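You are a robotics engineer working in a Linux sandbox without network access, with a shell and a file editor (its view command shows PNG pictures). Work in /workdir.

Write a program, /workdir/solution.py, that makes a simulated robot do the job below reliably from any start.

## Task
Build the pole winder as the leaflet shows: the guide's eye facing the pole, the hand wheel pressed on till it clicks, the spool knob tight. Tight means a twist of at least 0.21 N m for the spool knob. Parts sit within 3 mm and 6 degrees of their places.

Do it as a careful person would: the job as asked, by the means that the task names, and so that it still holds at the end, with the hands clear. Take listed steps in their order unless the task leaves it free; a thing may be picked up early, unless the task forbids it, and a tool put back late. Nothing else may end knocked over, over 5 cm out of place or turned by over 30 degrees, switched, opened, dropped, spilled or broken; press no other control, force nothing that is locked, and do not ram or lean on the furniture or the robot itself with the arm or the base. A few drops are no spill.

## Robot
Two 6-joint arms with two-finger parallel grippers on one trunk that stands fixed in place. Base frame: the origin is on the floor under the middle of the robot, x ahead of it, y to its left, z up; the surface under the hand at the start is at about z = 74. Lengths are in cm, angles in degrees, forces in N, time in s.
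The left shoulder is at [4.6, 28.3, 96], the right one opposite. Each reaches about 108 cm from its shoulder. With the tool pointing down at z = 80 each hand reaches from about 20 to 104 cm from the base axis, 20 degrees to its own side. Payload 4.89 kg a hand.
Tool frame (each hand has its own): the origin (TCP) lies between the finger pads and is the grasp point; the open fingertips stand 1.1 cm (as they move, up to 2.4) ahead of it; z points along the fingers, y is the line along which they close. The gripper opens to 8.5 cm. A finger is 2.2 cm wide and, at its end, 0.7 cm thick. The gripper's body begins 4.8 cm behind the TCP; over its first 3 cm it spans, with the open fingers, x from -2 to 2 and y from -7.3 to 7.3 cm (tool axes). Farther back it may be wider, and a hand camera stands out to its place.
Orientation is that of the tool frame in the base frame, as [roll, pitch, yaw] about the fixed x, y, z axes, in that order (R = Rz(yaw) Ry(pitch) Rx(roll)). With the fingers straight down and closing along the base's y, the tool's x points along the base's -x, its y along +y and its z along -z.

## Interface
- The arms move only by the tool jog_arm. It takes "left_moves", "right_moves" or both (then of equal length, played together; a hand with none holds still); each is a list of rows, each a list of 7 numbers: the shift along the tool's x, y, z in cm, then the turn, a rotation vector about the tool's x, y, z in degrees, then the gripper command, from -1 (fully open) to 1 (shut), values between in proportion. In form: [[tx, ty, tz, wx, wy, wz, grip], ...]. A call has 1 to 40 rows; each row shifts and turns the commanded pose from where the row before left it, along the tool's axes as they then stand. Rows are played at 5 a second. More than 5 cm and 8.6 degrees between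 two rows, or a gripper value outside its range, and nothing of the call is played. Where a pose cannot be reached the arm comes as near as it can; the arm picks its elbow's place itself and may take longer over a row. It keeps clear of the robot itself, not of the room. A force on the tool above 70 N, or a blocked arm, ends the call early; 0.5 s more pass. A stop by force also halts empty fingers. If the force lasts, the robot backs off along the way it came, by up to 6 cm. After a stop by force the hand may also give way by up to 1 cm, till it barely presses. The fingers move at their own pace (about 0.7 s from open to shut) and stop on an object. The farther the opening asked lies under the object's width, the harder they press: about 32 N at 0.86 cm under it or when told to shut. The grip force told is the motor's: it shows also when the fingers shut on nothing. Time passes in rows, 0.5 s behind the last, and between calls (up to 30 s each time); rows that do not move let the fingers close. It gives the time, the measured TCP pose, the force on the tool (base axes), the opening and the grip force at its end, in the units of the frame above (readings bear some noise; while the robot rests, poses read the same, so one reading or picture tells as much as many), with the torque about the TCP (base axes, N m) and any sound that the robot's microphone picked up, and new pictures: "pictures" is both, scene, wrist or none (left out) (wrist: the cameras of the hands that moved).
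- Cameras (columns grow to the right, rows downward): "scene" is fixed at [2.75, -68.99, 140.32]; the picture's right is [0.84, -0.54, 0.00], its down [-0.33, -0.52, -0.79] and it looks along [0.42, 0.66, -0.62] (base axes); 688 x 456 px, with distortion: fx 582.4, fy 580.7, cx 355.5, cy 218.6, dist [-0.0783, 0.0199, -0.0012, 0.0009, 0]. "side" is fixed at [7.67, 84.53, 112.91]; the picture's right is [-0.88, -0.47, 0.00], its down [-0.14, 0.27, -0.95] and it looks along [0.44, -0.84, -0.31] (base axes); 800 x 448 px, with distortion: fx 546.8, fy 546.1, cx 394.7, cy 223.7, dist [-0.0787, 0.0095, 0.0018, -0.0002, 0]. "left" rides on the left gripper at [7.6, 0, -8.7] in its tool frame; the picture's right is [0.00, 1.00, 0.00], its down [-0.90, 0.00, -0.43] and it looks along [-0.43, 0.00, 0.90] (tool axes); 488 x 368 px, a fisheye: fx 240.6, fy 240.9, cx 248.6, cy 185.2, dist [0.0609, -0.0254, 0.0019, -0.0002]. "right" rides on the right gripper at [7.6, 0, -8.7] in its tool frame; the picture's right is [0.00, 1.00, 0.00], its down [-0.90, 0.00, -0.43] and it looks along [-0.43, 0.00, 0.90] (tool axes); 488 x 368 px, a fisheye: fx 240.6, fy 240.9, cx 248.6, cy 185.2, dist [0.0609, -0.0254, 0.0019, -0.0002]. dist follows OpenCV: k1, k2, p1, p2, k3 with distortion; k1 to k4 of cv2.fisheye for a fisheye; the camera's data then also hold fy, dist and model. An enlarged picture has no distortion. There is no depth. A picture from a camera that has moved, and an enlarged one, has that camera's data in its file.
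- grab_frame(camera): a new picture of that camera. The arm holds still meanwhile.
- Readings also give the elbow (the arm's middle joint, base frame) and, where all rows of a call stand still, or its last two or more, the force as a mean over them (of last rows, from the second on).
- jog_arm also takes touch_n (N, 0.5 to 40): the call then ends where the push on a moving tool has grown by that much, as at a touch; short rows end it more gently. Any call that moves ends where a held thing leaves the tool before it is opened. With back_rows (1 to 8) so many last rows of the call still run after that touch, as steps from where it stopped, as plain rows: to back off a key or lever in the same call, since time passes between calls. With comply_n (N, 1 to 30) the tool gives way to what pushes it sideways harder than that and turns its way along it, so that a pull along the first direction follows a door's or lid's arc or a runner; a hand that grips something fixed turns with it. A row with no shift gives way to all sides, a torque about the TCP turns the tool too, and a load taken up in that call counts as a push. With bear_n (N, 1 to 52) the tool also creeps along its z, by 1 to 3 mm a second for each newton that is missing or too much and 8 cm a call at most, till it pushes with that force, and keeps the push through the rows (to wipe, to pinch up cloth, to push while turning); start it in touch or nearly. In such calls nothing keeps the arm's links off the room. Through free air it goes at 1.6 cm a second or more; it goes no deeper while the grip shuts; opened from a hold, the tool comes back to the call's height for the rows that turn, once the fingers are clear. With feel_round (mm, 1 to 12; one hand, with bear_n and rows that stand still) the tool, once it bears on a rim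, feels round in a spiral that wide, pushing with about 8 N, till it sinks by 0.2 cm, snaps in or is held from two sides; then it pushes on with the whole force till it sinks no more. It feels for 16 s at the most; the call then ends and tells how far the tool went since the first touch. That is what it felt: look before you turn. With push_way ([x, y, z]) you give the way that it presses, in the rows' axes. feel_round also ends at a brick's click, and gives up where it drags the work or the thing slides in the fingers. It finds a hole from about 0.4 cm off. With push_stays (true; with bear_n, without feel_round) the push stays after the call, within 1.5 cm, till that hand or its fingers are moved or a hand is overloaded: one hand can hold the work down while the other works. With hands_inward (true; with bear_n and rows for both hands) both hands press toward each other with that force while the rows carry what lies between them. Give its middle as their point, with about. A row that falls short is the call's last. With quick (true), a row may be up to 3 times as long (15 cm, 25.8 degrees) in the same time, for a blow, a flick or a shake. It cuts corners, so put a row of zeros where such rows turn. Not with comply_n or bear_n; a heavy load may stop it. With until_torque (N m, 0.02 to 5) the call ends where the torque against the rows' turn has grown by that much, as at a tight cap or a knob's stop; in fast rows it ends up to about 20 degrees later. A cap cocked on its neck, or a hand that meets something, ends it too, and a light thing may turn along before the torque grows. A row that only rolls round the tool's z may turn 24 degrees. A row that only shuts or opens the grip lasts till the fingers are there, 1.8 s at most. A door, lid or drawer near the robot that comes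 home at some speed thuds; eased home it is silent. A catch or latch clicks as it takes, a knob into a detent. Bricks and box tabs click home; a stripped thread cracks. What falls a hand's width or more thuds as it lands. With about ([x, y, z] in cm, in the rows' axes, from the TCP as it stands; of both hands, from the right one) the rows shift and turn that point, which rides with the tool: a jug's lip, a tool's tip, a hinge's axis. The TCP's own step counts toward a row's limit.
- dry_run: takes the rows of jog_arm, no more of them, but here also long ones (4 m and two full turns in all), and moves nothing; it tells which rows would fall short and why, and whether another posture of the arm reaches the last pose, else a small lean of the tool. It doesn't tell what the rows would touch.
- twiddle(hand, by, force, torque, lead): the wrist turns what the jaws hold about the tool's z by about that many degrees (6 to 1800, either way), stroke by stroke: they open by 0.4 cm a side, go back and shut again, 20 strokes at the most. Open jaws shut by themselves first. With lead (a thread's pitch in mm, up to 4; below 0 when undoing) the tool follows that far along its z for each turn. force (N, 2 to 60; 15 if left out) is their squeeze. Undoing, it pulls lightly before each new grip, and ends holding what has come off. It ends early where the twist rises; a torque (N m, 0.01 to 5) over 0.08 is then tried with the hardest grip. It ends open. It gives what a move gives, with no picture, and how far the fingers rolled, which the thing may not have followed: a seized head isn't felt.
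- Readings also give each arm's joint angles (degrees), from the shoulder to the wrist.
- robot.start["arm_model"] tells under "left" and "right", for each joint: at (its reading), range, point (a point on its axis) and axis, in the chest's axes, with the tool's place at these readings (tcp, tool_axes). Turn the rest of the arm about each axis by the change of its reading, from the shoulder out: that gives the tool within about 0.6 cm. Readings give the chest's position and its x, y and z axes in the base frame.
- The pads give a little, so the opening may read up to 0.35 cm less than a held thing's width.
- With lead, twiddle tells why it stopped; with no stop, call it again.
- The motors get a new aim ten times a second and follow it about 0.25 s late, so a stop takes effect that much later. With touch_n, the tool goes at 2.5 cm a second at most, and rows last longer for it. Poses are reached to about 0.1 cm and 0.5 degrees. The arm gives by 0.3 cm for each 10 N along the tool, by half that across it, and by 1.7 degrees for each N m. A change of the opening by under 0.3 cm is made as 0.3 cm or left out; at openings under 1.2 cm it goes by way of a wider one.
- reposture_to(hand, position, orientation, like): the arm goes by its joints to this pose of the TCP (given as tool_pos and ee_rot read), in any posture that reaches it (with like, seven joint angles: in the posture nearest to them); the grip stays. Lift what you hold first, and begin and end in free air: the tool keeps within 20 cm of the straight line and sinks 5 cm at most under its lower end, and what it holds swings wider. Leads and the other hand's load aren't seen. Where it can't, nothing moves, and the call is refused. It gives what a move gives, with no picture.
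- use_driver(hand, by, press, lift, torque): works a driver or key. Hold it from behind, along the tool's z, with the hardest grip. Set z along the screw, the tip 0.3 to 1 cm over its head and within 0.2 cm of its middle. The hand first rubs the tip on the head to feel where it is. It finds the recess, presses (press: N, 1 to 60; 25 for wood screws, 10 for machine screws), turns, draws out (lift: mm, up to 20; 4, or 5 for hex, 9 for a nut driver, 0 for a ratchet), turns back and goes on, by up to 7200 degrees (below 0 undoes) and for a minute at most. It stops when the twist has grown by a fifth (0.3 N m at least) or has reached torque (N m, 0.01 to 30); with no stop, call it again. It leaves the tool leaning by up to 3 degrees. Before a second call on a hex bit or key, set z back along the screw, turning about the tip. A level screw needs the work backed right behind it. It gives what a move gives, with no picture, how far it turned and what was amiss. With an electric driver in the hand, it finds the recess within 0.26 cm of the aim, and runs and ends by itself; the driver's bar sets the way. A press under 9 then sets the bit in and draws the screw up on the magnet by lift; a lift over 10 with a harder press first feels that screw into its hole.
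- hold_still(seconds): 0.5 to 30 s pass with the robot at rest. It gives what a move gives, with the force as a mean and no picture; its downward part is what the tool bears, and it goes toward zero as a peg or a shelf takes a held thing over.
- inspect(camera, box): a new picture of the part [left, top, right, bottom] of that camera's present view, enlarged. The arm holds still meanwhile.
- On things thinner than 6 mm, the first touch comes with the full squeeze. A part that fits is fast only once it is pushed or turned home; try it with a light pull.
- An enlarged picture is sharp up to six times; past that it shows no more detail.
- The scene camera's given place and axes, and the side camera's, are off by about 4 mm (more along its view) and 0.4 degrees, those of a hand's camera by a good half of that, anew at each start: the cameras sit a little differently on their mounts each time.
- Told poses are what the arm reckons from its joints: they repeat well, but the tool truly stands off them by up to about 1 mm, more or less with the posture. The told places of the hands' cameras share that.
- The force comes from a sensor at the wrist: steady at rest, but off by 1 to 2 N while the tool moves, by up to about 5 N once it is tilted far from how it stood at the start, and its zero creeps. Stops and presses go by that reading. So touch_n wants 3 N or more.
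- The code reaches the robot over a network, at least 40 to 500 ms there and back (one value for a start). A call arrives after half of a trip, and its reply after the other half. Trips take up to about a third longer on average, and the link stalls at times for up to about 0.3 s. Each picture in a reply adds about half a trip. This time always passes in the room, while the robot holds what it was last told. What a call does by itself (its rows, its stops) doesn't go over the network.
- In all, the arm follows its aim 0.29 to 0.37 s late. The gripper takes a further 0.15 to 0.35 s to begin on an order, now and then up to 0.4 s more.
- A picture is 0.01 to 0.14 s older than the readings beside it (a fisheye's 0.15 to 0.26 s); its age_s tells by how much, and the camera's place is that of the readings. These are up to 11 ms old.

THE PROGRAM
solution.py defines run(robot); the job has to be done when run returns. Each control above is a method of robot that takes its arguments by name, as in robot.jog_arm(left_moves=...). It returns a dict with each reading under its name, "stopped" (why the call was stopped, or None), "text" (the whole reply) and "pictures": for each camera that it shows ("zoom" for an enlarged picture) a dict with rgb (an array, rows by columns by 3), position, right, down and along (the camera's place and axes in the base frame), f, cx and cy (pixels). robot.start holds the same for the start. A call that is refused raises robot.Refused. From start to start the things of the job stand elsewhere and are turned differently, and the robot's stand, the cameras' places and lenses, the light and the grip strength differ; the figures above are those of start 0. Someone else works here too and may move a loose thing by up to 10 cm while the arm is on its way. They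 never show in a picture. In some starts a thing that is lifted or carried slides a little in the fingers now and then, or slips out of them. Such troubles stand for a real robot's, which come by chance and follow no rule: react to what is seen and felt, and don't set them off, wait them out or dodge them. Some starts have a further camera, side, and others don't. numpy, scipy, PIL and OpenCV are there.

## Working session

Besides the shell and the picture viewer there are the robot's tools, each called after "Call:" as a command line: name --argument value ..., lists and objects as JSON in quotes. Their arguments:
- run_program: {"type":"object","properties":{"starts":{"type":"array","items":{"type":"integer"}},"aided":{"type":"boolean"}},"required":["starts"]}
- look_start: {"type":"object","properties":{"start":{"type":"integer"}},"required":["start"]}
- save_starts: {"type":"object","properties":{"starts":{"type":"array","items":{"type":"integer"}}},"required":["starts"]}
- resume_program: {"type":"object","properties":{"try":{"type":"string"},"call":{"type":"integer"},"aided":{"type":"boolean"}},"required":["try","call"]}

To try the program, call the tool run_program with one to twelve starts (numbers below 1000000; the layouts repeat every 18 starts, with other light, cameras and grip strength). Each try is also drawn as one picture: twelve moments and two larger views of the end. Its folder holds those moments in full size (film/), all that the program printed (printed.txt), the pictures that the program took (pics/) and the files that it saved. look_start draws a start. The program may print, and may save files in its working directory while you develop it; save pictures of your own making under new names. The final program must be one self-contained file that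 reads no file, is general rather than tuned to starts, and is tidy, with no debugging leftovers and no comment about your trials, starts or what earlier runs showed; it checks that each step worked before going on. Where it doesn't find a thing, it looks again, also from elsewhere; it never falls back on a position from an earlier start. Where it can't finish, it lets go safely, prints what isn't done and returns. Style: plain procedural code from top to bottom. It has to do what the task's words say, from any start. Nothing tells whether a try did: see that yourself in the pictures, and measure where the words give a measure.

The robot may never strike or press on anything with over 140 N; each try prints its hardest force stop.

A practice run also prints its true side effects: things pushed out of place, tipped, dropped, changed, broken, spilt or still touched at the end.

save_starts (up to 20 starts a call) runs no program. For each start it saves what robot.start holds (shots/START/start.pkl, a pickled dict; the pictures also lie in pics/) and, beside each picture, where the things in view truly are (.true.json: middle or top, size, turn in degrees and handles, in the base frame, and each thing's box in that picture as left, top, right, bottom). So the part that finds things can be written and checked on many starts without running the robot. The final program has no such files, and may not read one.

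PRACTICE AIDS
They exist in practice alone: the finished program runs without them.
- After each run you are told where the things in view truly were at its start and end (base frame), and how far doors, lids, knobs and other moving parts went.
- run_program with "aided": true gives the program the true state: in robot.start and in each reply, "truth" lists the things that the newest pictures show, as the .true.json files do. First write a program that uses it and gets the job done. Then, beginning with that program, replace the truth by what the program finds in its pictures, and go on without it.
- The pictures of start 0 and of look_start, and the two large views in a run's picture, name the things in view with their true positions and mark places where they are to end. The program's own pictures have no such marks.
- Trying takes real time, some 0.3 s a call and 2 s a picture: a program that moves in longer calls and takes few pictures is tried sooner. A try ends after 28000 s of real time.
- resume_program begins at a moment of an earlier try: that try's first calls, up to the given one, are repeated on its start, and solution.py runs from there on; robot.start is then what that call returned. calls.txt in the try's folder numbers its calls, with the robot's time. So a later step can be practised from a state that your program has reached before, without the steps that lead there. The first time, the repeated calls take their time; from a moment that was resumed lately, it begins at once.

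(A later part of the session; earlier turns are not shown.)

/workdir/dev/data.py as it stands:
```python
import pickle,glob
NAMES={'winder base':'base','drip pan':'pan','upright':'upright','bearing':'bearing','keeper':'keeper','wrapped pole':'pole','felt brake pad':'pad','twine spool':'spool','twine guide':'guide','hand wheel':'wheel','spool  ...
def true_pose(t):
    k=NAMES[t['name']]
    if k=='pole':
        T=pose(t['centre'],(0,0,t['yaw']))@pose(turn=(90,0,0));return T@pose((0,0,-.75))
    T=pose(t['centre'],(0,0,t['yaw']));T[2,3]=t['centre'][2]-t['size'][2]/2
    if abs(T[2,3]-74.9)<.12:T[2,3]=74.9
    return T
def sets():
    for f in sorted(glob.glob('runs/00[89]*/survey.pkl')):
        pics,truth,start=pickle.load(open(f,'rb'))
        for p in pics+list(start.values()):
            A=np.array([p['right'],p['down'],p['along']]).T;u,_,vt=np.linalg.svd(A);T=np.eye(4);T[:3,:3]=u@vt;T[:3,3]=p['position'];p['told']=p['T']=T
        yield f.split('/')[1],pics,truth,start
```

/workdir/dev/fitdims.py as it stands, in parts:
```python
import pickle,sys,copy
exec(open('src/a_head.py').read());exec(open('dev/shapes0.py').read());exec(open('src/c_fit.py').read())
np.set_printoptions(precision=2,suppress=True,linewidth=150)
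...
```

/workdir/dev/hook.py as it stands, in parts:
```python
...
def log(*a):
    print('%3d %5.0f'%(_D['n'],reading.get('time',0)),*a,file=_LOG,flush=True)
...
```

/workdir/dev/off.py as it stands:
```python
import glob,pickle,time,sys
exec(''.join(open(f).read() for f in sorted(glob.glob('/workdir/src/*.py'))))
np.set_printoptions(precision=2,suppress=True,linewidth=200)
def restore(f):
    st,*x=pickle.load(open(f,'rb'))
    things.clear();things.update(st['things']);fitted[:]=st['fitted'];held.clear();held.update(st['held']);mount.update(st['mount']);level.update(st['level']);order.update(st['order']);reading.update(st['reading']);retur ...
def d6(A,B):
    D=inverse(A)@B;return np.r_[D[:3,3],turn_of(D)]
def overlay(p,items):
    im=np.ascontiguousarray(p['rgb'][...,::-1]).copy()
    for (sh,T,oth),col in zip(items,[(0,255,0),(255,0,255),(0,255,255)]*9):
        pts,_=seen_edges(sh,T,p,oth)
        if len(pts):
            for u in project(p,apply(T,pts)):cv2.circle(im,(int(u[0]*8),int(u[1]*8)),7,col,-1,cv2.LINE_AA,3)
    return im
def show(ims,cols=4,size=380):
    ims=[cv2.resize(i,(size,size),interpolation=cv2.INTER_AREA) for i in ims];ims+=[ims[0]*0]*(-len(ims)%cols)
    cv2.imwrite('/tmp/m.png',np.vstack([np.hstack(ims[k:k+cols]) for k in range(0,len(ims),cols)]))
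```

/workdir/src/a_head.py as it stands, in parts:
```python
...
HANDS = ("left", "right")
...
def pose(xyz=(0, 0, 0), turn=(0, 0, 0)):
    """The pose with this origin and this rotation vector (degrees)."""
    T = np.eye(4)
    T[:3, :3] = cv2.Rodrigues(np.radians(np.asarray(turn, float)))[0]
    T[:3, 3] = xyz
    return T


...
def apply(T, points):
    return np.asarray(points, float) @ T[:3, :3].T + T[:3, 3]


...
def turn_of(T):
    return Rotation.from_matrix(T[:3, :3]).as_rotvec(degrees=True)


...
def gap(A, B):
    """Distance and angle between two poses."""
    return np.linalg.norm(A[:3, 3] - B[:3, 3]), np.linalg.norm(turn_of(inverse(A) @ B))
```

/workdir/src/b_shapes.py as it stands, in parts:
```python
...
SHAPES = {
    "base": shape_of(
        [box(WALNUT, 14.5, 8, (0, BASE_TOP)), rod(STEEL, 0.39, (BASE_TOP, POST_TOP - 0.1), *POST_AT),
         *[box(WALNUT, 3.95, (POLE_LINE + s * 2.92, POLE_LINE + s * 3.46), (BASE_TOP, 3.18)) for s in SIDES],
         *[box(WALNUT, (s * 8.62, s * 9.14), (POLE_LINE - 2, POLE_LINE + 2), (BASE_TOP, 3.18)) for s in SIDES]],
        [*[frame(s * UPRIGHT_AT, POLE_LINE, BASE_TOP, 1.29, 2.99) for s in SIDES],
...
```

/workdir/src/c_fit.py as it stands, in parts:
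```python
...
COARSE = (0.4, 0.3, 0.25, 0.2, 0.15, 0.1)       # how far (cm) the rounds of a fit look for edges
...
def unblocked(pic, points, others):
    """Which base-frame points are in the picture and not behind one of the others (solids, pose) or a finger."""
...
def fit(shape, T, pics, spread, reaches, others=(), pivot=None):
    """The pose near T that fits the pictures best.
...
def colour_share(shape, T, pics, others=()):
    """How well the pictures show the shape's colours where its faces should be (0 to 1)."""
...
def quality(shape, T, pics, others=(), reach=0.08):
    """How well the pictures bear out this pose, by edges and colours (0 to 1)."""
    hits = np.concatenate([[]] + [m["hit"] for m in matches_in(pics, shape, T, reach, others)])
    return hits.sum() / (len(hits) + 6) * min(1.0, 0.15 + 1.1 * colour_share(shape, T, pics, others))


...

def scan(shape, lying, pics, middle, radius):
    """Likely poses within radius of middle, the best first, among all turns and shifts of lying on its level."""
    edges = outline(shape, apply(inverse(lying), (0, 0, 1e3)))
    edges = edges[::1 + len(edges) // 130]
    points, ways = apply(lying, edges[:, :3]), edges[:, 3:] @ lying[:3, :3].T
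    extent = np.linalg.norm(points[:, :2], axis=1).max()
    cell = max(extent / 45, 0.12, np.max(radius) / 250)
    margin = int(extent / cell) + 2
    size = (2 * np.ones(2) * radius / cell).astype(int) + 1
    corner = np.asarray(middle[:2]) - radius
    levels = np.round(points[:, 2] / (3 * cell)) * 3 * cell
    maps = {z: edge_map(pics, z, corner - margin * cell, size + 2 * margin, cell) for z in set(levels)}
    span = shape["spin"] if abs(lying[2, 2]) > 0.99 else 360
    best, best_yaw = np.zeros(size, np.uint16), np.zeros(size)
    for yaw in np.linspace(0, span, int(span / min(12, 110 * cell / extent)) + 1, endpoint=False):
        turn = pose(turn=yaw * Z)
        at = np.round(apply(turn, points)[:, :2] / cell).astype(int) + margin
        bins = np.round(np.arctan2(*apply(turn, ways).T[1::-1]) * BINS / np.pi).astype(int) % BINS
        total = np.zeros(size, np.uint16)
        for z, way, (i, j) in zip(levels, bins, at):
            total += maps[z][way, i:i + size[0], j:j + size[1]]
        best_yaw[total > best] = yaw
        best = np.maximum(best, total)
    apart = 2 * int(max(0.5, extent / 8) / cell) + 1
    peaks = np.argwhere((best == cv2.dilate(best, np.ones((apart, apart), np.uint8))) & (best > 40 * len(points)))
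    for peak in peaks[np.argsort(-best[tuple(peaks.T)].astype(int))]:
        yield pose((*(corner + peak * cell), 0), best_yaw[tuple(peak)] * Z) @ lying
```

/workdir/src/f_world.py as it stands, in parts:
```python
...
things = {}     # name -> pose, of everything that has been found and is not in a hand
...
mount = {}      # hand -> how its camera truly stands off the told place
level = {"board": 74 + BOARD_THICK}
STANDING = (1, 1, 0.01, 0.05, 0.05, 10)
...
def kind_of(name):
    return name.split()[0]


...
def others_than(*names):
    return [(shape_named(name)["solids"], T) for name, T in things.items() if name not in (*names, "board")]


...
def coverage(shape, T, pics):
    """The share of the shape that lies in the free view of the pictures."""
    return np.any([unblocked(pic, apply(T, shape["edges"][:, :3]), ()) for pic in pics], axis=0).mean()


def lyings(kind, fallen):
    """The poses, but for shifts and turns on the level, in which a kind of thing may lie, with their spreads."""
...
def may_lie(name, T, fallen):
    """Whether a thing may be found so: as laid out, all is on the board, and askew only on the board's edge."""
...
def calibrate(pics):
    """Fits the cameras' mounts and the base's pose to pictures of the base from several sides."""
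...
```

Call:
run_program --starts '[38,39,45,52,41,43]' --aided true

```text
start 38: the program ran to its end; ended at 774 s after 251 calls; force stops 0; side effects: none; picture: runs/019_start38/film.png
truly, at the start (base frame, cm): winder base middle [47.0, 2.2, 79.8], turned 87.0 degrees; drip pan middle [61.7, -2.4, 75.9], turned -90.0 degrees; upright middle [58.8, -16.4, 80.3], turned -103.0 degrees; bearing middle [52.6, -16.9, 76.0], turned 84.0 degrees; keeper middle [45.5, -18.3, 75.6], turned 52.0 degrees; upright middle [51.1, -33.8, 80.3], turned -104.0 degrees; bearing middle [47.9, -25.9, 76.0], turned -7.0 degrees; keeper middle [62.3, -39.0, 75.6], turned 7.0 degrees; wrapped pole middle [61.1, 27.4, 77.9], turned 0.0 degrees; felt brake pad middle [41.3, 30.9, 75.4], turned -97.0 degrees; twine spool middle [35.9, 41.0, 77.6], turned 162.0 degrees; twine guide middle [48.8, 23.7, 79.3], turned -90.0 degrees; hand wheel middle [42.0, -37.7, 76.3], turned 8.0 degrees; spool knob middle [42.6, 40.5, 75.7], turned -115.0 degrees; pole rest middle [60.8, 28.1, 75.7], turned -90.0 degrees; winder board middle [50.2, 1.2, 74.4], turned -90.0 degrees
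truly, at the end (base frame, cm): winder base middle [47.2, 2.3, 79.8], turned 88.0 degrees; drip pan middle [43.6, 2.3, 78.5], turned -92.0 degrees; upright middle [44.0, 13.9, 81.1], turned -92.0 degrees; bearing middle [44.0, 13.9, 84.4], turned 88.0 degrees; keeper middle [44.0, 13.9, 86.2], turned 88.0 degrees; upright middle [43.2, -9.1, 81.1], turned -92.0 degrees; bearing middle [43.2, -9.1, 84.4], turned -92.0 degrees; keeper middle [43.2, -9.1, 86.2], turned 88.0 degrees; wrapped pole middle [43.7, 3.4, 84.8], turned -2.0 degrees; felt brake pad middle [41.3, 30.9, 75.4], turned -97.0 degrees; twine spool middle [35.9, 41.0, 77.6], turned 162.0 degrees; twine guide middle [48.8, 23.7, 79.3], turned -90.0 degrees; hand wheel middle [60.9, -19.0, 76.3], turned -172.0 degrees; spool knob middle [42.6, 40.5, 75.7], turned -115.0 degrees; winder leaflet middle [82.4, -4.6, 87.3], turned -86.0 degrees; winder board middle [50.2, 1.2, 74.4], turned -90.0 degrees
Not done: wheel, pad, spool, knob, guide

start 39: the program ran to its end; ended at 842 s after 265 calls; force stops 0; side effects: none; picture: runs/019_start39/film.png
truly, at the start (base frame, cm): winder base middle [77.9, 3.4, 79.8], turned -135.0 degrees; drip pan middle [85.3, -8.9, 75.9], turned -135.0 degrees; upright middle [70.7, -16.7, 80.3], turned -160.0 degrees; bearing middle [65.7, -12.3, 76.0], turned -115.0 degrees; keeper middle [61.3, -7.7, 75.6], turned -62.0 degrees; upright middle [61.0, -19.3, 80.3], turned 77.0 degrees; bearing middle [58.7, -25.6, 76.0], turned -133.0 degrees; keeper middle [44.6, -22.5, 75.6], turned 30.0 degrees; wrapped pole middle [105.9, 12.5, 77.9], turned -45.0 degrees; felt brake pad middle [84.0, 26.6, 75.4], turned 117.0 degrees; twine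 spool middle [104.6, 33.5, 77.6], turned -20.0 degrees; twine guide middle [94.5, 18.6, 79.3], turned -135.0 degrees; hand wheel middle [52.2, -20.8, 76.3], turned 32.0 degrees; spool knob middle [97.6, 40.2, 75.7], turned -49.0 degrees; winder board middle [79.6, 1.7, 74.4], turned -135.0 degrees
truly, at the end (base frame, cm): winder base middle [77.8, 3.5, 79.8], turned -135.0 degrees; drip pan middle [80.4, 0.9, 78.5], turned -135.0 degrees; upright middle [88.5, 9.1, 81.1], turned -135.0 degrees; bearing middle [72.2, -7.1, 84.4], turned -135.0 degrees; keeper middle [72.2, -7.2, 86.2], turned 45.0 degrees; upright middle [72.2, -7.2, 81.1], turned -135.0 degrees; bearing middle [88.5, 9.2, 84.4], turned -135.0 degrees; keeper middle [88.5, 9.1, 86.2], turned -135.0 degrees; wrapped pole middle [79.8, 0.5, 84.8], turned -45.0 degrees; felt brake pad middle [78.5, 10.6, 78.0], turned 85.0 degrees; twine spool middle [104.6, 33.5, 77.6], turned -20.0 degrees; twine guide middle [94.5, 18.6, 79.3], turned -135.0 degrees; hand wheel middle [69.7, -9.6, 84.8], turned -45.0 degrees; spool knob middle [97.6, 40.2, 75.7], turned -49.0 degrees
Not done: spool, knob, guide

start 45: the program ran to its end; ended at 1684 s after 491 calls; force stops 0; side effects: none; picture: runs/019_start45/film.png
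truly, at the start (base frame, cm): winder base middle [42.5, 1.0, 79.8], turned -90.0 degrees; drip pan middle [56.5, -2.5, 75.9], turned -90.0 degrees; upright middle [54.1, -16.3, 80.3], turned -156.0 degrees; bearing middle [51.9, -22.7, 76.0], turned -106.0 degrees; keeper middle [36.5, -20.0, 75.6], turned -90.0 degrees; upright middle [47.4, -33.5, 80.3], turned -147.0 degrees; bearing middle [35.5, -24.7, 76.0], turned 172.0 degrees; keeper middle [40.7, -28.2, 75.6], turned 5.0 degrees; wrapped pole middle [55.8, 27.3, 77.9], turned 0.0 degrees; felt brake pad middle [29.6, 18.0, 75.3], turned 166.0 degrees; twine spool middle [35.7, 34.3, 77.6], turned -173.0 degrees; twine guide middle [43.5, 23.5, 79.3], turned -90.0 degrees; hand wheel middle [39.7, -36.1, 76.3], turned -5.0 degrees; spool knob middle [29.1, 37.1, 75.2], turned -20.0 degrees; winder board middle [45.0, 1.0, 74.4], turned -90.0 degrees; winder leaflet middle [77.8, -4.2, 87.3], turned -94.0 degrees
truly, at the end (base frame, cm): winder base middle [41.4, -0.7, 79.8], turned -95.0 degrees; drip pan middle [45.0, -1.0, 78.5], turned -95.0 degrees; upright middle [44.1, -12.5, 81.1], turned 86.0 degrees; bearing middle [46.0, 10.5, 84.4], turned -95.0 degrees; keeper middle [44.1, -12.5, 86.2], turned -94.0 degrees; upright middle [46.0, 10.4, 81.1], turned 85.0 degrees; bearing middle [44.1, -12.4, 84.4], turned -94.0 degrees; keeper middle [46.0, 10.4, 86.2], turned 85.0 degrees; wrapped pole middle [45.0, -1.7, 84.8], turned -5.0 degrees; felt brake pad middle [37.2, 5.2, 78.0], turned 160.0 degrees; twine spool middle [37.2, 5.2, 81.2], turned 16.0 degrees; twine guide middle [36.3, -5.7, 80.1], turned 85.0 degrees; hand wheel middle [43.9, -16.0, 84.8], turned -5.0 degrees; spool knob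 middle [37.3, 5.2, 84.8], turned 67.0 degrees; winder board middle [45.0, 1.0, 74.4], turned -90.0 degrees; winder leaflet middle [77.8, -4.2, 87.3], turned -94.0 degrees
The pole winder is built.

start 52: the program ran to its end; ended at 932 s after 328 calls; force stops 0; side effects: none; picture: runs/019_start52/film.png
truly, at the start (base frame, cm): winder base middle [38.2, 15.0, 79.8], turned 88.0 degrees; drip pan middle [51.4, 6.3, 75.9], turned -92.0 degrees; upright middle [38.1, -12.0, 80.3], turned -160.0 degrees; bearing middle [44.5, -9.0, 76.0], turned -24.0 degrees; keeper middle [30.9, -10.6, 75.6], turned -92.0 degrees; upright middle [49.2, -30.4, 80.3], turned -2.0 degrees; bearing middle [51.5, -15.9, 76.0], turned 73.0 degrees; keeper middle [35.6, -21.3, 75.6], turned 25.0 degrees; wrapped pole middle [51.6, 36.1, 77.9], turned -2.0 degrees; felt brake pad middle [25.0, 19.6, 75.3], turned -78.0 degrees; twine spool middle [37.5, 50.0, 77.6], turned 164.0 degrees; twine guide middle [39.2, 32.7, 79.3], turned -92.0 degrees; hand wheel middle [32.1, -30.6, 76.3], turned -93.0 degrees; spool knob middle [24.7, 36.8, 75.2], turned 19.0 degrees; winder leaflet middle [71.2, 21.1, 87.3], turned -98.0 degrees; pole rest middle [51.3, 36.8, 75.7], turned -92.0 degrees
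truly, at the end (base frame, cm): winder base middle [38.1, 14.9, 79.8], turned 88.0 degrees; drip pan middle [34.4, 14.9, 78.5], turned -92.0 degrees; upright middle [34.2, 3.5, 81.1], turned -92.0 degrees; bearing middle [35.0, 26.4, 84.4], turned -92.0 degrees; keeper middle [34.2, 3.5, 86.2], turned -92.0 degrees; upright middle [34.9, 26.5, 81.1], turned -92.0 degrees; bearing middle [34.2, 3.4, 84.4], turned 88.0 degrees; keeper middle [34.9, 26.4, 86.2], turned -92.0 degrees; wrapped pole middle [34.7, 15.6, 84.8], turned 178.0 degrees; felt brake pad middle [25.0, 19.6, 75.3], turned -78.0 degrees; twine spool middle [37.5, 50.0, 77.6], turned 164.0 degrees; twine guide middle [39.2, 32.6, 79.3], turned -90.0 degrees; hand wheel middle [35.2, 29.9, 84.8], turned 178.0 degrees; spool knob middle [24.7, 36.8, 75.2], turned 19.0 degrees; pole rest middle [51.3, 36.8, 75.7], turned -92.0 degrees; winder leaflet middle [71.2, 21.1, 87.3], turned -98.0 degrees
Not done: wheel, pad, spool, knob, guide

start 41: the program ran to its end; ended at 1291 s after 390 calls; force stops 0; side effects: none; picture: runs/019_start41/film.png
truly, at the start (base frame, cm): winder base middle [37.5, 6.4, 79.8], turned -91.0 degrees; drip pan middle [50.2, -3.5, 75.9], turned -88.0 degrees; upright middle [50.2, -16.8, 80.3], turned -1.0 degrees; bearing middle [45.7, -15.7, 76.0], turned 149.0 degrees; keeper middle [34.8, -14.8, 75.6], turned 145.0 degrees; upright middle [41.6, -33.7, 80.3], turned -79.0 degrees; bearing middle [42.4, -26.4, 76.0], turned 100.0 degrees; keeper middle [50.0, -35.6, 75.6], turned -92.0 degrees; wrapped pole middle [51.1, 32.5, 77.9], turned -1.0 degrees; felt brake pad middle [23.9, 6.0, 75.1], turned 9.0 degrees; twine spool middle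 [42.6, 36.1, 77.6], turned -70.0 degrees; twine guide middle [38.8, 28.8, 79.3], turned -91.0 degrees; hand wheel middle [35.1, -26.5, 76.3], turned 106.0 degrees; spool knob middle [42.6, 43.2, 75.7], turned -162.0 degrees; winder leaflet middle [70.6, 14.1, 87.3], turned -81.0 degrees; winder board middle [40.0, 6.3, 74.4], turned -91.0 degrees
truly, at the end (base frame, cm): winder base middle [37.5, 6.5, 79.8], turned -91.0 degrees; drip pan middle [41.1, 6.3, 78.5], turned -91.0 degrees; upright middle [41.3, 17.9, 81.1], turned -91.0 degrees; bearing middle [41.0, -5.1, 84.4], turned 89.0 degrees; keeper middle [41.4, 17.9, 86.2], turned 89.0 degrees; upright middle [40.9, -5.1, 81.1], turned -91.0 degrees; bearing middle [41.4, 17.9, 84.4], turned 89.0 degrees; keeper middle [40.9, -5.1, 86.2], turned -91.0 degrees; wrapped pole middle [41.2, 5.8, 84.8], turned -1.0 degrees; felt brake pad middle [33.0, 12.0, 78.0], turned -64.0 degrees; twine spool middle [33.0, 12.0, 81.2], turned -26.0 degrees; twine guide middle [32.8, 1.1, 80.1], turned -91.0 degrees; hand wheel middle [41.0, -8.6, 84.8], turned 179.0 degrees; spool knob middle [33.0, 12.0, 84.8], turned -108.0 degrees; winder board middle [40.0, 6.4, 74.4], turned -91.0 degrees; winder leaflet middle [70.6, 14.1, 87.3], turned -81.0 degrees
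The pole winder is built.

start 43: the program ran to its end; ended at 366 s after 99 calls; force stops 0; side effects: none; picture: runs/019_start43/film.png
truly, at the start (base frame, cm): winder base middle [37.5, 11.0, 79.8], turned -90.0 degrees; drip pan middle [51.5, 7.5, 75.9], turned -90.0 degrees; upright middle [50.5, -12.0, 80.3], turned 0.0 degrees; bearing middle [44.2, -12.3, 76.0], turned -164.0 degrees; keeper middle [35.7, -8.6, 75.6], turned 29.0 degrees; upright middle [50.8, -28.6, 80.3], turned 25.0 degrees; bearing middle [37.9, -19.5, 76.0], turned -57.0 degrees; keeper middle [31.5, -17.5, 75.6], turned -90.0 degrees; wrapped pole middle [50.8, 37.3, 77.9], turned 0.0 degrees; felt brake pad middle [25.4, 21.3, 75.4], turned 79.0 degrees; twine spool middle [29.9, 49.9, 77.6], turned -55.0 degrees; twine guide middle [38.5, 33.5, 79.3], turned -90.0 degrees; hand wheel middle [37.7, -30.5, 76.3], turned -17.0 degrees; spool knob middle [41.8, 44.1, 75.7], turned 166.0 degrees; winder leaflet middle [73.2, 2.1, 87.3], turned -87.0 degrees; pole rest middle [50.5, 38.0, 75.7], turned -90.0 degrees
truly, at the end (base frame, cm): winder base middle [37.5, 11.0, 79.8], turned -90.0 degrees; drip pan middle [51.5, 7.5, 75.9], turned -90.0 degrees; upright middle [41.1, 22.5, 81.1], turned -90.0 degrees; bearing middle [44.2, -12.3, 76.0], turned -164.0 degrees; keeper middle [35.7, -8.6, 75.6], turned 29.0 degrees; upright middle [50.8, -28.6, 80.3], turned 25.0 degrees; bearing middle [37.9, -19.5, 76.0], turned -57.0 degrees; keeper middle [31.5, -17.5, 75.6], turned -90.0 degrees; wrapped pole middle [50.8, 37.3, 77.9], turned 0.0 degrees; felt brake pad middle [25.4, 21.3, 75.4], turned 79.0 degrees; twine spool middle [29.9, 49.9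, 77.6], turned -55.0 degrees; twine guide middle [38.5, 33.5, 79.3], turned -90.0 degrees; hand wheel middle [37.7, -30.5, 76.3], turned -17.0 degrees; spool knob middle [41.8, 44.1, 75.7], turned 166.0 degrees; winder leaflet middle [73.2, 2.1, 87.3], turned -87.0 degrees; winder board middle [40.0, 11.0, 74.4], turned -90.0 degrees
Not done: upright 2, pan, bearing 1, bearing 2, pole, keeper 1, keeper 2, wheel, pad, spool, knob, guide
```

```bash
cd /workdir; cat > dev/lg.sh <<'EOF'
#!/bin/bash
# odd lines of logs
for d in "$@"; do echo "== $d"; grep -vE "last_look q 0\.[6-9]|sight q 0\.[6-9].*slip \[ *-?0\.[01]?[0-9]? +-?0\.[01]?[0-9]? +-?0\.[01]?[0-9]? +-?[012]\.|slide_in True|  refit (base|pole|upr).* q 0\.[6-9]|  refit [a-z 12]+  q 0\.[6-9]|^ *[0-9]+ +[0-9]+ DONE|cand .* q 0\.[5-9].* r (52|\[50|40)|PLAN .*'', *\) |PLAN .*''\) |close_on True|twiddle.*strokes|snap|  pole ends|calibrate 0\.[6-9]" $d/log.txt | cut -c1-${W:-150} | ${F:-cat}; done
EOF
chmod +x dev/lg.sh; dev/lg.sh runs/019_start43 runs/019_start38 runs/019_start39
```

```text
== runs/019_start43
 19    42   no route left [ 36.  50. 112.]
 20    47   no route left [ 36.  50. 112.]
 33    86   no route left [ 36.  50. 112.]
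 34    91   no route left [ 36.  50. 112.]
 36    95   no route left [ 36.  50. 112.]
 38    98 cand upright 2 q 0.12/0.11 [41.7  1.9 80.3] r 52 tilt 0  6s
 43   139   no route left [ 36.  50. 112.]
 44   144   no route left [ 36.  50. 112.]
 46   148   no route left [ 36.  50. 112.]
 47   153   no route left [ 36.  50. 112.]
 49   156 cand upright 2 q 0.12/0.12 [41.7  1.9 80.4] r 52 tilt 0  11s
 54   182   no route left [ 36.  50. 112.]
 55   187   no route left [ 36.  50. 112.]
 57   192   no route left [ 36.  50. 112.]
 58   197   no route left [ 36.  50. 112.]
 60   200 cand upright 2 q 0.20/0.17 [51.4  4.  75.7] r 52 tilt 90 fallen 65s
 60   200   no route left [ 36.  50. 112.]
 77   278 SEARCH upright 2 [37.53 11.03 79.91]
 82   292 cand upright 2 q 0.23/0.22 [41.2 18.  80.3] r 20 tilt 0  2s
 84   298 cand upright 2 q 0.23/0.22 [39.2 17.5 80.3] r 3 tilt 0  0s
 86   300 cand upright 2 q 0.29/0.28 [38.4 18.1 80.3] r 3 tilt 0  0s
 86   300 cand upright 2 q 0.46/0.45 [55.1 10.8 77.2] r 20 tilt 93 fallen 10s
 88   314 cand upright 2 q 0.53/0.46 [53.8  9.8 79.8] r 3 tilt 89 fallen 3s
 88   314   no route left [ 36.  50. 112.]
 89   321   no route left [ 36.  50. 112.]
 91   327   last_look q 0.32 [   0.74   -0.12   10.59   -1.05 -176.82   -1.94]
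 91   327 SEARCH upright 2 [53.78  9.84 79.84]
 95   334 cand upright 2 q 0.20/0.17 [55.4 11.1 80.3] r 20 tilt 0  2s
 95   334 cand upright 2 q 0.41/0.39 [65.6 17.4 75.5] r 20 tilt 90 fallen 13s
 97   352 cand upright 2 q 0.66/0.63 [68.9 17.7 76.1] r 3 tilt 93 fallen 3s
 97   352   no route left [ 36.  50. 112.]
 98   361   no route left [ 36.  50. 112.]
 98   361 PLAN upright 2 None 1s
 98   361 FAILED upright 2 [  0.51  36.05 116.37]
 98   361   no route left [ 36.  50. 112.]
 99   366   no route left [ 36.  50. 112.]
 99   366 END 1
== runs/019_start38
 10    19   no route right [ 36. -44. 112.]
 18    38   no route left [ 36.  46. 112.]
 19    42   no route left [ 36.  46. 112.]
 27    59   no route right [ 36. -44. 112.]
 28    65   no route right [ 36. -44. 112.]
 30    69   no route right [ 36. -44. 112.]
 32    72   no route left [ 36.  46. 112.]
 33    76   no route left [ 36.  46. 112.]
 35    79   no route left [ 36.  46. 112.]
 37    82   no route right [ 36. -44. 112.]
 38   117   no route right [ 36. -44. 112.]
 40   119 cand guide q 0.44/0.00 [48.7 23.7 78.4] r 3 tilt 0  0s
 40   119   no route left [ 36.  46. 112.]
 41   124   no route left [ 36.  46. 112.]
 41   124   no route right [ 36. -44. 112.]
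 57   163   no route left [ 36.  46. 112.]
 58   170   no route left [ 36.  46. 112.]
 58   170   no route right [ 36. -44. 112.]
 59   174   no route right [ 36. -44. 112.]
 72   224    . l  12 3 F [ 3. -6.  7.] w 5.6  {'nt since the first touch': [-0.09, 0.08, -0.07]}
 78   232   no route left [ 36.  46. 112.]
 79   239   no route left [ 36.  46. 112.]
 79   239   no route right [ 36. -44. 112.]
 80   243   no route right [ 36. -44. 112.]
 96   283   no route left [ 36.  46. 112.]
 97   290   no route left [ 36.  46. 112.]
 97   290   no route right [ 36. -44. 112.]
 98   294   no route right [ 36. -44. 112.]
111   346    . r  12 3 F [-4.  2.  7.] w 2.96  {'nt since the first touch': [0.15, -0.06, 0.02]}
116   352   no route left [ 36.  46. 112.]
117   359   no route left [ 36.  46. 112.]
117   359   no route right [ 36. -44. 112.]
118   364   no route right [ 36. -44. 112.]
134   401   no route right [ 36. -44. 112.]
135   408   no route right [ 36. -44. 112.]
137   411   no route right [ 36. -44. 112.]
139   414   no route left [ 36.  46. 112.]
140   419   no route left [ 36.  46. 112.]
140   419   no route right [ 36. -44. 112.]
157   466   no route left [ 36.  46. 112.]
158   473   no route left [ 36.  46. 112.]
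158   473   no route right [ 36. -44. 112.]
159   478   no route right [ 36. -44. 112.]
169   503   refit upright 1  q 0.57 [-0.1  -0.11 -0.    0.03  0.01  0.96]
175   515   refit upright 1  q 0.49 [-0.06 -0.03  0.    0.01  0.02 -1.  ]
175   515   no route left [ 36.  46. 112.]
176   521   no route left [ 36.  46. 112.]
176   521   no route right [ 36. -44. 112.]
177   526   no route right [ 36. -44. 112.]
177   526 PLAN keeper 2 ('right', 'w', 5.6, 'cost 3.3', 'tilt 0', 'SPARE') 2s
193   562   no route left [ 36.  46. 112.]
194   567   no route left [ 36.  46. 112.]
194   567   no route right [ 36. -44. 112.]
195   571   no route right [ 36. -44. 112.]
211   611   no route left [ 36.  46. 112.]
212   617   no route left [ 36.  46. 112.]
212   617   no route right [ 36. -44. 112.]
213   622   no route right [ 36. -44. 112.]
213   622 PLAN wheel ('right', 'w', 5.56, 'cost 6.0', 'tilt 0', 'SPARE') 16s
229   680   no route left [ 36.  46. 112.]
230   685   no route left [ 36.  46. 112.]
230   685   no route right [ 36. -44. 112.]
231   690   no route right [ 36. -44. 112.]
231   690 PLAN wheel ('right', 'w', 5.56, 'cost 4.9', 'tilt 0', 'SPARE') 15s
247   740   no route left [ 36.  46. 112.]
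248   745   no route left [ 36.  46. 112.]
248   745   no route right [ 36. -44. 112.]
249   750   no route right [ 36. -44. 112.]
249   750 PLAN wheel None 15s
249   750 FAILED wheel [-34.34  20.56  89.85]
249   750   no route left [ 36.  46. 112.]
250   770   no route left [ 36.  46. 112.]
250   770   no route right [ 36. -44. 112.]
251   774   no route right [ 36. -44. 112.]
251   774 END 8
== runs/019_start39
  5     9 cand base q 0.39/0.33 [77.4  3.2 79.8] r [50 65] tilt 0  1s
  7    14 cand base q 0.73/0.00 [77.8  3.1 79.8] r 3 tilt 0  0s
 11    27   no route left [ 89.  27. 115.]
 31    84   no route left [ 93.  31. 106.]
 40   105 cand bearing 2 q 0.34/0.21 [ 66.3 -12.5  76.1] r 52 tilt 0  8s
 42   138 cand bearing 2 q 0.92/0.22 [ 65.8 -12.2  76.1] r 3 tilt 0  0s
 97   324 PLAN bearing 1 ('right', 'w', 2.94, 'cost 2.5', 'tilt 0', 'SPARE') 2s
148   486    . r  12 3 F [0. 1. 0.] w 2.97 5: it sank and bears again, or is held from two sides {'nt since the first touch': [-0.16, -0.16, -2.23]}
158   507   no route left [ 36.  41. 112.]
159   512   no route left [ 36.  41. 112.]
169   542   sight q 0.59 2 slip [ 0.05 -0.01 -0.2  -0.02] w 4.95
172   569    . l  12 3 F [-0. -1.  1.] w 4.95  {'nt since the first touch': [-0.22, -0.08, -0.29]}
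186   615   no route left [ 89.  21. 105.]
186   615   no route left [ 89.  16. 107.]
259   824    . l  8 F [2. 2. 0.] w 3.6 9: the held thing left the tool 
259   824    NOT holding 3.6 0.5
259   824   slide_in False [ 0.1  -0.09  5.86 -0.7  -0.22 -0.18]
259   824    NOT holding 3.6 0.5
265   842   no route left [100.  33.  88.]
265   842   no route left [100.  33.  88.]
265   842   no route left [100.  33.  88.]
265   842   no route left [100.  33.  88.]
265   842   no route left [100.  33.  88.]
265   842   no route left [100.  33.  88.]
265   842   no route left [100.  33.  88.]
265   842 FAILED spool [-3.63 34.57  0.1 ]
265   842 END 10
```

```bash
cd /workdir && grep -E "cand board|calib" runs/019_start*/log.txt | cut -c1-120; ls runs/019_start43/dbg | grep cand; cat > /tmp/t.py <<'EOF'
exec(open('dev/off.py').read())
pics,middle,radius,fallen=restore(sorted(glob.glob('runs/019_start43/dbg/*candupright2.pkl'))[0])
print(things['board'][:3,3],turn_of(things['board']))
sh=SHAPES['upright'];T=pose((50.8,-28.6,level['board']),25*Z)
print(quality(sh,T,pics,others_than()),coverage(sh,T,pics),colour_share(sh,T,pics),may_lie('upright 2',T,False))
F=fit(sh,T,pics,STANDING,COARSE,others_than());print(d6(T,F),quality(sh,F,pics,others_than()))
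ly=lyings('upright',False)[0][0]
al=list(scan(sh,ly,pics,middle,radius));ok=[t for t in al if may_lie('upright 2',t,False)]
for L in(al,ok):print(len(L),[(k,gap(t,T)) for k,t in enumerate(L) if gap(t,T)[0]<1.5])
vis=[p for p in pics if unblocked(p,apply(T,sh['edges'][:,:3]),()).any()]
show([overlay(p,[(sh,F,others_than()),(SHAPES['board'],things['board'],())]) for p in vis],3,480)
EOF
python /tmp/t.py
```

```text
runs/019_start38/log.txt: 10    19 cand board q 0.74/0.55 [49.8  1.1 74.4] r 40 tilt 0  0s
runs/019_start38/log.txt: 27    59 calibrate 0.74 8 74.94 [ 0.16  0.21 -0.03 -0.07 -0.11  0.05] [ 0.11  0.28  0.12 -0.23
runs/019_start39/log.txt: 13    32 cand board q 0.69/0.53 [79.9  1.6 74.4] r 40 tilt 0  0s
runs/019_start39/log.txt: 30    77 calibrate 0.71 8 74.98 [ 0.23  0.11  0.12 -0.05  0.15 -0.14] [ 0.05 -0.04  0.12  0.12
runs/019_start41/log.txt: 11    21 cand board q 0.61/0.43 [39.7  6.4 74.5] r 40 tilt 0  0s
runs/019_start41/log.txt: 28    62 calibrate 0.71 8 74.96 [-0.18 -0.22  0.03 -0.1   0.02 -0.11] [ 0.08  0.31  0.15 -0.02
runs/019_start43/log.txt: 11    23 cand board q 0.66/0.48 [39.9 10.8 74.4] r 40 tilt 0  0s
runs/019_start43/log.txt: 28    72 calibrate 0.71 8 75.01 [ 0.03 -0.12  0.06 -0.    0.24 -0.01] [ 0.19  0.12  0.06 -0.11
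runs/019_start45/log.txt: 10    19 cand board q 0.50/0.34 [45.   1.  74.4] r 40 tilt 0  0s
runs/019_start45/log.txt: 16    31 cand board q 0.52/0.38 [45.   1.  74.5] r 40 tilt 0  1s
runs/019_start45/log.txt: 33    73 calibrate 0.71 8 74.92 [-0.12  0.08  0.39  0.07  0.13  0.17] [-0.18  0.16 -0.12 -0.15
runs/019_start52/log.txt: 10    19 cand board q 0.49/0.38 [40.3 10.3 74.4] r 40 tilt 0  0s
runs/019_start52/log.txt: 16    31 cand board q 0.54/0.44 [40.2 10.3 74.4] r 40 tilt 0  1s
runs/019_start52/log.txt: 34    75 calibrate 0.75 8 74.96 [-0.03  0.22 -0.26  0.05 -0.19  0.39] [-0.06 -0.01 -0.27  0.06
038_candupright2.pkl
049_candupright2.pkl
060_candupright2.pkl
082_candupright2.pkl
084_candupright2.pkl
[40.04 10.97 75.  ] [  0.02   0.04 -89.97]
0.5145723859856827 1.0 0.9075820702003932 True
[ 0.07  0.07 -0.    0.01 -0.02  0.29] 0.6417952186673752
2337 [(215, (np.float64(0.07735335152555335), np.float64(2.5))), (583, (np.float64(1.473181912670798), np.float64(12.5))), (702, (np.float64(1.2831187607622243), np.float64(4.999999999999995))), (951, (np.float64(1.3220270672023144), np.float64(42.5))), (967, (np.float64(1.3724536752367353), np.float64(125.00000000000001)))]
1482 [(215, (np.float64(0.07735335152555335), np.float64(2.5))), (576, (np.float64(1.473181912670798), np.float64(12.5))), (658, (np.float64(1.2831187607622243), np.float64(4.999999999999995))), (826, (np.float64(1.3220270672023144), np.float64(42.5))), (836, (np.float64(1.3724536752367353), np.float64(125.00000000000001)))]
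```

View /tmp/m.png

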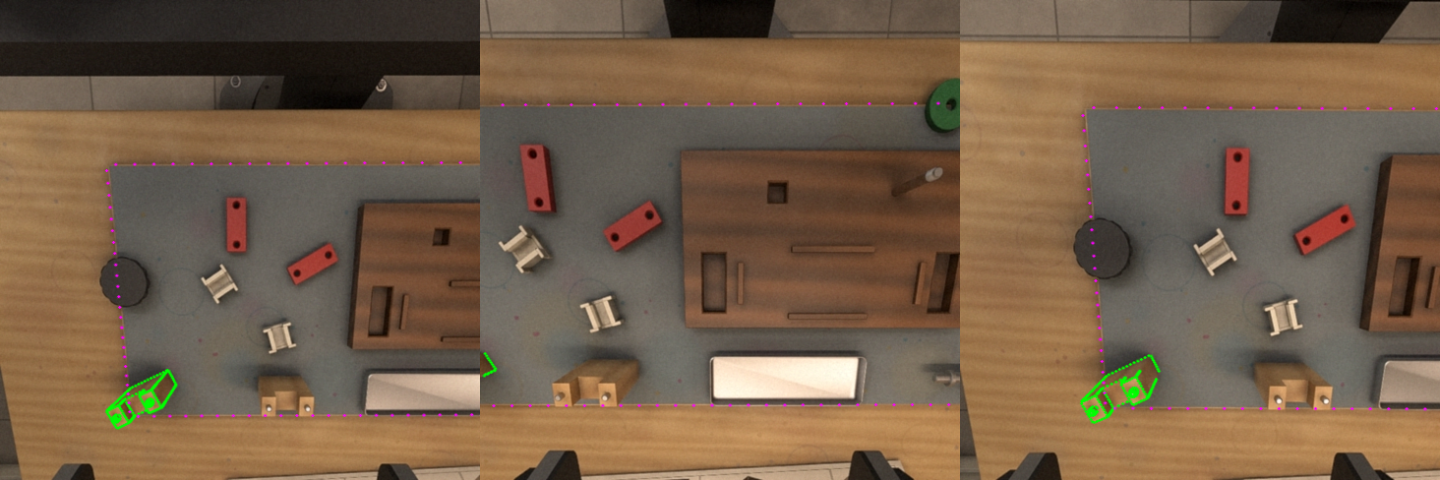

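```bash
cd /workdir && cat > /tmp/t.py <<'EOF'
exec(open('dev/off.py').read());exec(open('dev/data.py').read())
import inspect,re
src=open('src/c_fit.py').read();sc=src[src.index('def scan('):]
def variant(k):
    s=sc.replace("best, best_yaw = np.zeros(size, np.uint16), np.zeros(size)","best, best_yaw = np.zeros(size, np.uint16), np.zeros(size); clutter=np.zeros(size,np.float32);n=0")
    s=s.replace("        best = np.maximum(best, total)\n","        best = np.maximum(best, total);clutter+=total;n+=1\n")
    s=s.replace("    for peak in peaks[np.argsort(-best[tuple(peaks.T)].astype(int))]:","    merit=best-%f*cv2.blur(clutter/n,(int(3/cell),)*2)\n    for peak in peaks[np.argsort(-merit[tuple(peaks.T)])]:"%k)
    d={};exec(s,globals(),d);return d['scan']
V=[variant(k) for k in (0,.6,1.0)]
def cases():
    pics,*_=restore('runs/019_start43/dbg/038_candupright2.pkl');yield '43',pics,[('upright',pose((50.8,-28.6,level['board']),25*Z))]+[(kind_of(n),T) for n,T in things.items() if n not in('base','board','rest')]
    for nm,pics,truth,start in list(sets())[int(sys.argv[1])::2]:
        things.clear();level['board']=74.9
        for h in HANDS:mount[h]=np.eye(4)
        things['base']=true_pose([t for t in truth if NAMES[t['name']]=='base'][0]);calibrate([p for p in pics if p['name']=='calib'])
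        for p in pics:p['T']=p['told']@mount[p['hand']]
        yield nm,pics,[(NAMES[t['name']],true_pose(t)) for t in truth if NAMES[t['name']] not in('base','board','rest','leaflet')]
for nm,pics,parts in cases():
    if nm=='43' and sys.argv[1]=='1':continue
    out=nm[-7:];cache={}
    for k,T in parts:
        if k not in('upright','bearing','guide','pan','knob','wheel'):continue
        sh=SHAPES[k];m=apply(T,sh['middle'])
        if k not in cache:cache[k]=[np.array([apply(t,sh['middle'])[:2] for t in islice(v(sh,lyings(k,False)[0][0],pics,things['base'][:2,3],52),1000)]) for v in V]
        r=[int(np.argmax(np.r_[np.linalg.norm(c-m[:2],axis=1)<.9,True])) for c in cache[k]]
        if max(r)>8:out+=' %s%s'%(k[:3],r)
    print(out.replace(', ','/'),flush=True)
EOF
(python /tmp/t.py 1 > /tmp/p1.txt 2>&1 &); timeout 550 python /tmp/t.py 0; cat /tmp/p1.txt
```

```text
43 upr[193/2/3]
start16 upr[68/0/0] bea[10/5/53] bea[3/0/10] gui[44/39/260]
_start9 upr[0/1/14] bea[3/3/12] bea[35/0/0] gui[127/21/67]
start10 bea[13/8/96] upr[21/1/0] bea[25/1/11] gui[50/34/347]
start15 bea[2/4/43] bea[0/0/10] gui[44/73/769]
_start2 bea[1/3/98] gui[59/156/909]
start32 bea[0/0/101] bea[12/4/52] gui[51/70/691]
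_start3 bea[11/6/103] gui[601/727/910] kno[31/1/0]
_start1 upr[18/1/1] bea[7/18/145] bea[41/20/48] gui[92/141/938]
start13 upr[29/1/1] bea[14/10/86] upr[11/0/0] bea[35/4/11] gui[43/17/357]
start17 bea[2/6/144] gui[24/23/387]
start25 bea[12/1/4] bea[22/0/0] gui[68/12/54]
```

```bash
cd /workdir && F='grep -v no.route.*112' dev/lg.sh runs/019_start45 runs/019_start52 runs/019_start41
```

```text
== runs/019_start45
 22    44   no route left [59. -1. 99.]
 43    96 cand knob q 0.37/0.00 [28.9 36.9 75.8] r 52 tilt 0  4s
 46   134 cand knob q 0.56/0.00 [29.  37.1 75.2] r 3 tilt 19  0s
 48   142 cand guide q 0.43/0.00 [43.6 23.4 78.4] r 3 tilt 0  0s
 59   176   sight q 0.75 2 slip [-0.21 -0.14 -0.1  -0.46] w 5.61
 78   229   sight q 0.75 2 slip [-0.22 -0.11 -0.1  -0.5 ] w 5.61
105   303 PLAN bearing 1 ('right', 'w', 2.94, 'cost 11.0', 'tilt 30', 'SPARE') 2s
176   499   sight q 0.59 2 slip [ 0.03 -0.05 -0.1   0.57] w 4.93
184   525 PLAN keeper 1 ('right', 'w', 5.6, 'cost 5.7', 'tilt 0', 'SPARE') 9s
281   793   sight q 0.76 2 slip [ 0.18  0.17 -0.25 -3.76] w 3.67
281   793 PUT ASIDE
286   811   sight q 0.79 2 slip [-0.23 -0.14  0.45 -0.52] w 3.67
287   814    . l  10 F [0. 0. 1.] w 3.67 4: touch 
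289   823    . l  12 3 F [1. 0. 2.] w 3.67 5: it sank and bears again, or is held from two sides {'nt since the first touch': [0.23, 0.0, -1.26]}
291   842    . l  12 3 F [1. 0. 7.] w 3.67  {'nt since the first touch': [-0.21, -0.06, -0.09]}
293   846   slide_in False [ 0.78 -0.08  0.33  0.58 -9.68 -0.45]
294   848   no route right [50. 17. 89.]
297   852   sight q 0.67 2 slip [-0.14 -0.05 -0.25  8.21] w 3.67
300   862    . l  12 3 F [-0. -0.  1.] w 3.41 5: it sank and bears again, or is held from two sides {'nt since the first touch': [-0.06, 0.12, -0.82]}
301   864    . l  8 F [0. 0. 1.] w 3.41 2: the held thing left the tool 
302   881    . l  12 3 F [-1.  3.  7.] w 3.37  {'nt since the first touch': [0.39, 0.02, -0.01]}
303   882   slide_in False [ 0.73  0.15  0.21  0.01 -7.48 -0.84]
304   885   no route right [50. 17. 89.]
304   885   no route right [51. 20. 89.]
315   911 PLAN pad ('left', 'w', 4.0, 'cost 6.9', 'tilt 0', 'SPARE') 31s
327   972    . l  8 F [-1.  1.  2.] w 3.67 15: the held thing left the tool 
369  1096 PLAN knob ('left', 'w', 3.14, 'cost 6.7', 'tilt 30', 'SPARE') 12s
372  1119 PLAN knob ('left', 'w', 3.14, 'cost 6.6', 'tilt 29', 'SPARE') 9s
375  1135 PLAN knob ('left', 'w', 3.14, 'cost 6.5', 'tilt 32', 'SPARE') 10s
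378  1152 PLAN knob ('left', 'w', 3.14, 'cost 7.0', 'tilt 28', 'SPARE') 10s
388  1188   sight q 0.49 2 slip [  0.41   0.02   0.34 -11.35] w 3.17
391  1212    . l  12 3 F [1. 2. 5.] w 3.08  {'nt since the first touch': [0.08, -0.15, -0.45]}
430  1477   sight q 0.59 2 slip [ 0.12 -0.12 -0.07  0.83] w 1.61
433  1503    . l  12 3 F [-0. -4.  9.] w 1.61  {'nt since the first touch': [-0.57, 0.09, -0.06]}
439  1512   refit base  q 0.46 [ 0.11 -0.02 -0.01  0.01  0.03 -0.92]
439  1512   refit guide  q 0.37 [-0.01  0.71  1.21  5.62 -1.45 -2.08]
451  1540   refit base  q 0.46 [-0.83 -0.94  0.   -0.01 -0.01 -1.37]
451  1540   sight q 0.69 2 slip [-0.31 -0.08  0.98 -0.84] w 1.65
454  1563    . l  12 3 F [5. 1. 8.] w 1.61  {'nt since the first touch': [0.02, -0.3, -0.13]}
456  1582    . l  12 3 F [ 3.  2. 10.] w 1.61  {'nt since the first touch': [0.08, -0.28, -0.11]}
457  1584   slide_in False [-0.63  0.02  1.59 -0.1  -0.14  0.21]
461  1591   sight q 0.72 2 slip [ 0.07  0.03 -0.37 -1.12] w 1.61
464  1616    . l  12 3 F [-2.  4.  8.] w 1.61  {'nt since the first touch': [0.11, -0.13, -0.12]}
481  1653   refit base  q 0.42 [ 1.01  0.39 -0.   -0.01 -0.   -2.58]
481  1653   sight q 0.61 2 slip [-0.67  0.1   0.45 13.68] w 1.61
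484  1668    . l  12 3 F [1. 1. 3.] w 1.61 5: it sank and bears again, or is held from two sides {'nt since the first touch': [-0.1, -0.37, -1.76]}
491  1684 END 13
== runs/019_start52
 10    19 cand board q 0.49/0.38 [40.3 10.3 74.4] r 40 tilt 0  0s
 64   183 PLAN upright 2 ('right', 'w', 5.6, 'cost 1.1', 'tilt 0', 'SPARE') 2s
114   328    . l  12 3 F [1. 1. 2.] w 5.6 5: it sank and bears again, or is held from two sides {'nt since the first touch': [-0.25, -0.12, -0.7]}
128   365   no route right [35.  3. 90.]
128   365 PUT ASIDE
166   474    NOT holding 0.0 23.8
168   479   close_on False w 4.12 0.2
171   486   last_look q 0.01 [-0.15  0.19 -0.    0.   -0.   -1.37]
171   486 SEARCH bearing 2 [44.58 -8.88 76.02]
175   499   no route right [ 57.  -7. 100.]
175   499   no route right [ 36.  -4. 101.]
175   499   no route right [ 37.   1. 100.]
177   505 cand bearing 2 q 0.56/0.18 [50.6 -8.1 76. ] r 20 tilt 0  2s
211   604   sight q 0.58 2 slip [-0.19  0.08 -0.   -0.26] w 4.93
238   680 PLAN keeper 2 ('right', 'w', 5.6, 'cost 4.4', 'tilt 0', 'SPARE') 10s
275   786 PLAN wheel ('right', 'w', 5.56, 'cost 4.8', 'tilt 15', 'SPARE') 8s
322   912   refit pole  q 0.55 [-0.05 -0.09  0.17 -0.23 -0.03  0.  ]
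327   926   refit pole  q 0.37 [ 0.   -0.06  0.11 -0.2   0.01  0.  ]
327   926 FAILED wheel [-0.6   0.34  0.68]
328   932 END 8
== runs/019_start41
 38    85 cand upright 2 q 0.12/0.11 [40.9 17.7 80.3] r 52 tilt 0  7s
 49   147 cand upright 2 q 0.11/0.10 [40.3 15.6 80.3] r 52 tilt 0  10s
115   368 PLAN bearing 1 ('right', 'w', 2.94, 'cost 2.8', 'tilt 0', 'SPARE') 2s
120   382    NOT holding 0.0 13.6
122   386   close_on False w 4.16 0.1
124   394 PLAN bearing 1 ('right', 'w', 2.94, 'cost 2.8', 'tilt 0', 'SPARE') 2s
126   400   last_look q 0.02 [-0.38 -0.29  0.    0.    0.    5.2 ]
126   400 SEARCH bearing 1 [ 42.37 -26.37  76.06]
131   412 cand bearing 1 q 0.57/0.19 [ 42.8 -33.2  76.1] r 20 tilt 0  2s
132   418 PLAN bearing 1 ('right', 'w', 2.94, 'cost 2.9', 'tilt 0', 'SPARE') 3s
210   636 PLAN keeper 1 ('right', 'w', 5.6, 'cost 4.4', 'tilt 0', 'SPARE') 10s
300   887    . l  F [ 1. -0.  1.] w 3.96 4: the held thing left the tool 
301   888    . l  F [0. 1. 0.] w 3.6 7: the held thing left the tool 
302   893    NOT holding 3.6 0.1
308   903   refit pad NO q 0.02 [0. 0. 0. 0. 0. 0.]
308   903 SEARCH pad [32.86 12.01 74.96]
312   912 cand pad q 0.86/0.00 [23.9  5.2 75. ] r 20 tilt 20  0s
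318   934    . l  F [0. 0. 1.] w 3.77 4: the held thing left the tool 
323   945   sight q 0.71 2 slip [ 0.11 -0.02  0.01 -3.63] w 3.68
382  1270   sight q 0.57 2 slip [ 0.01  0.12 -0.16 -0.27] w 1.6
390  1291 END 13
```

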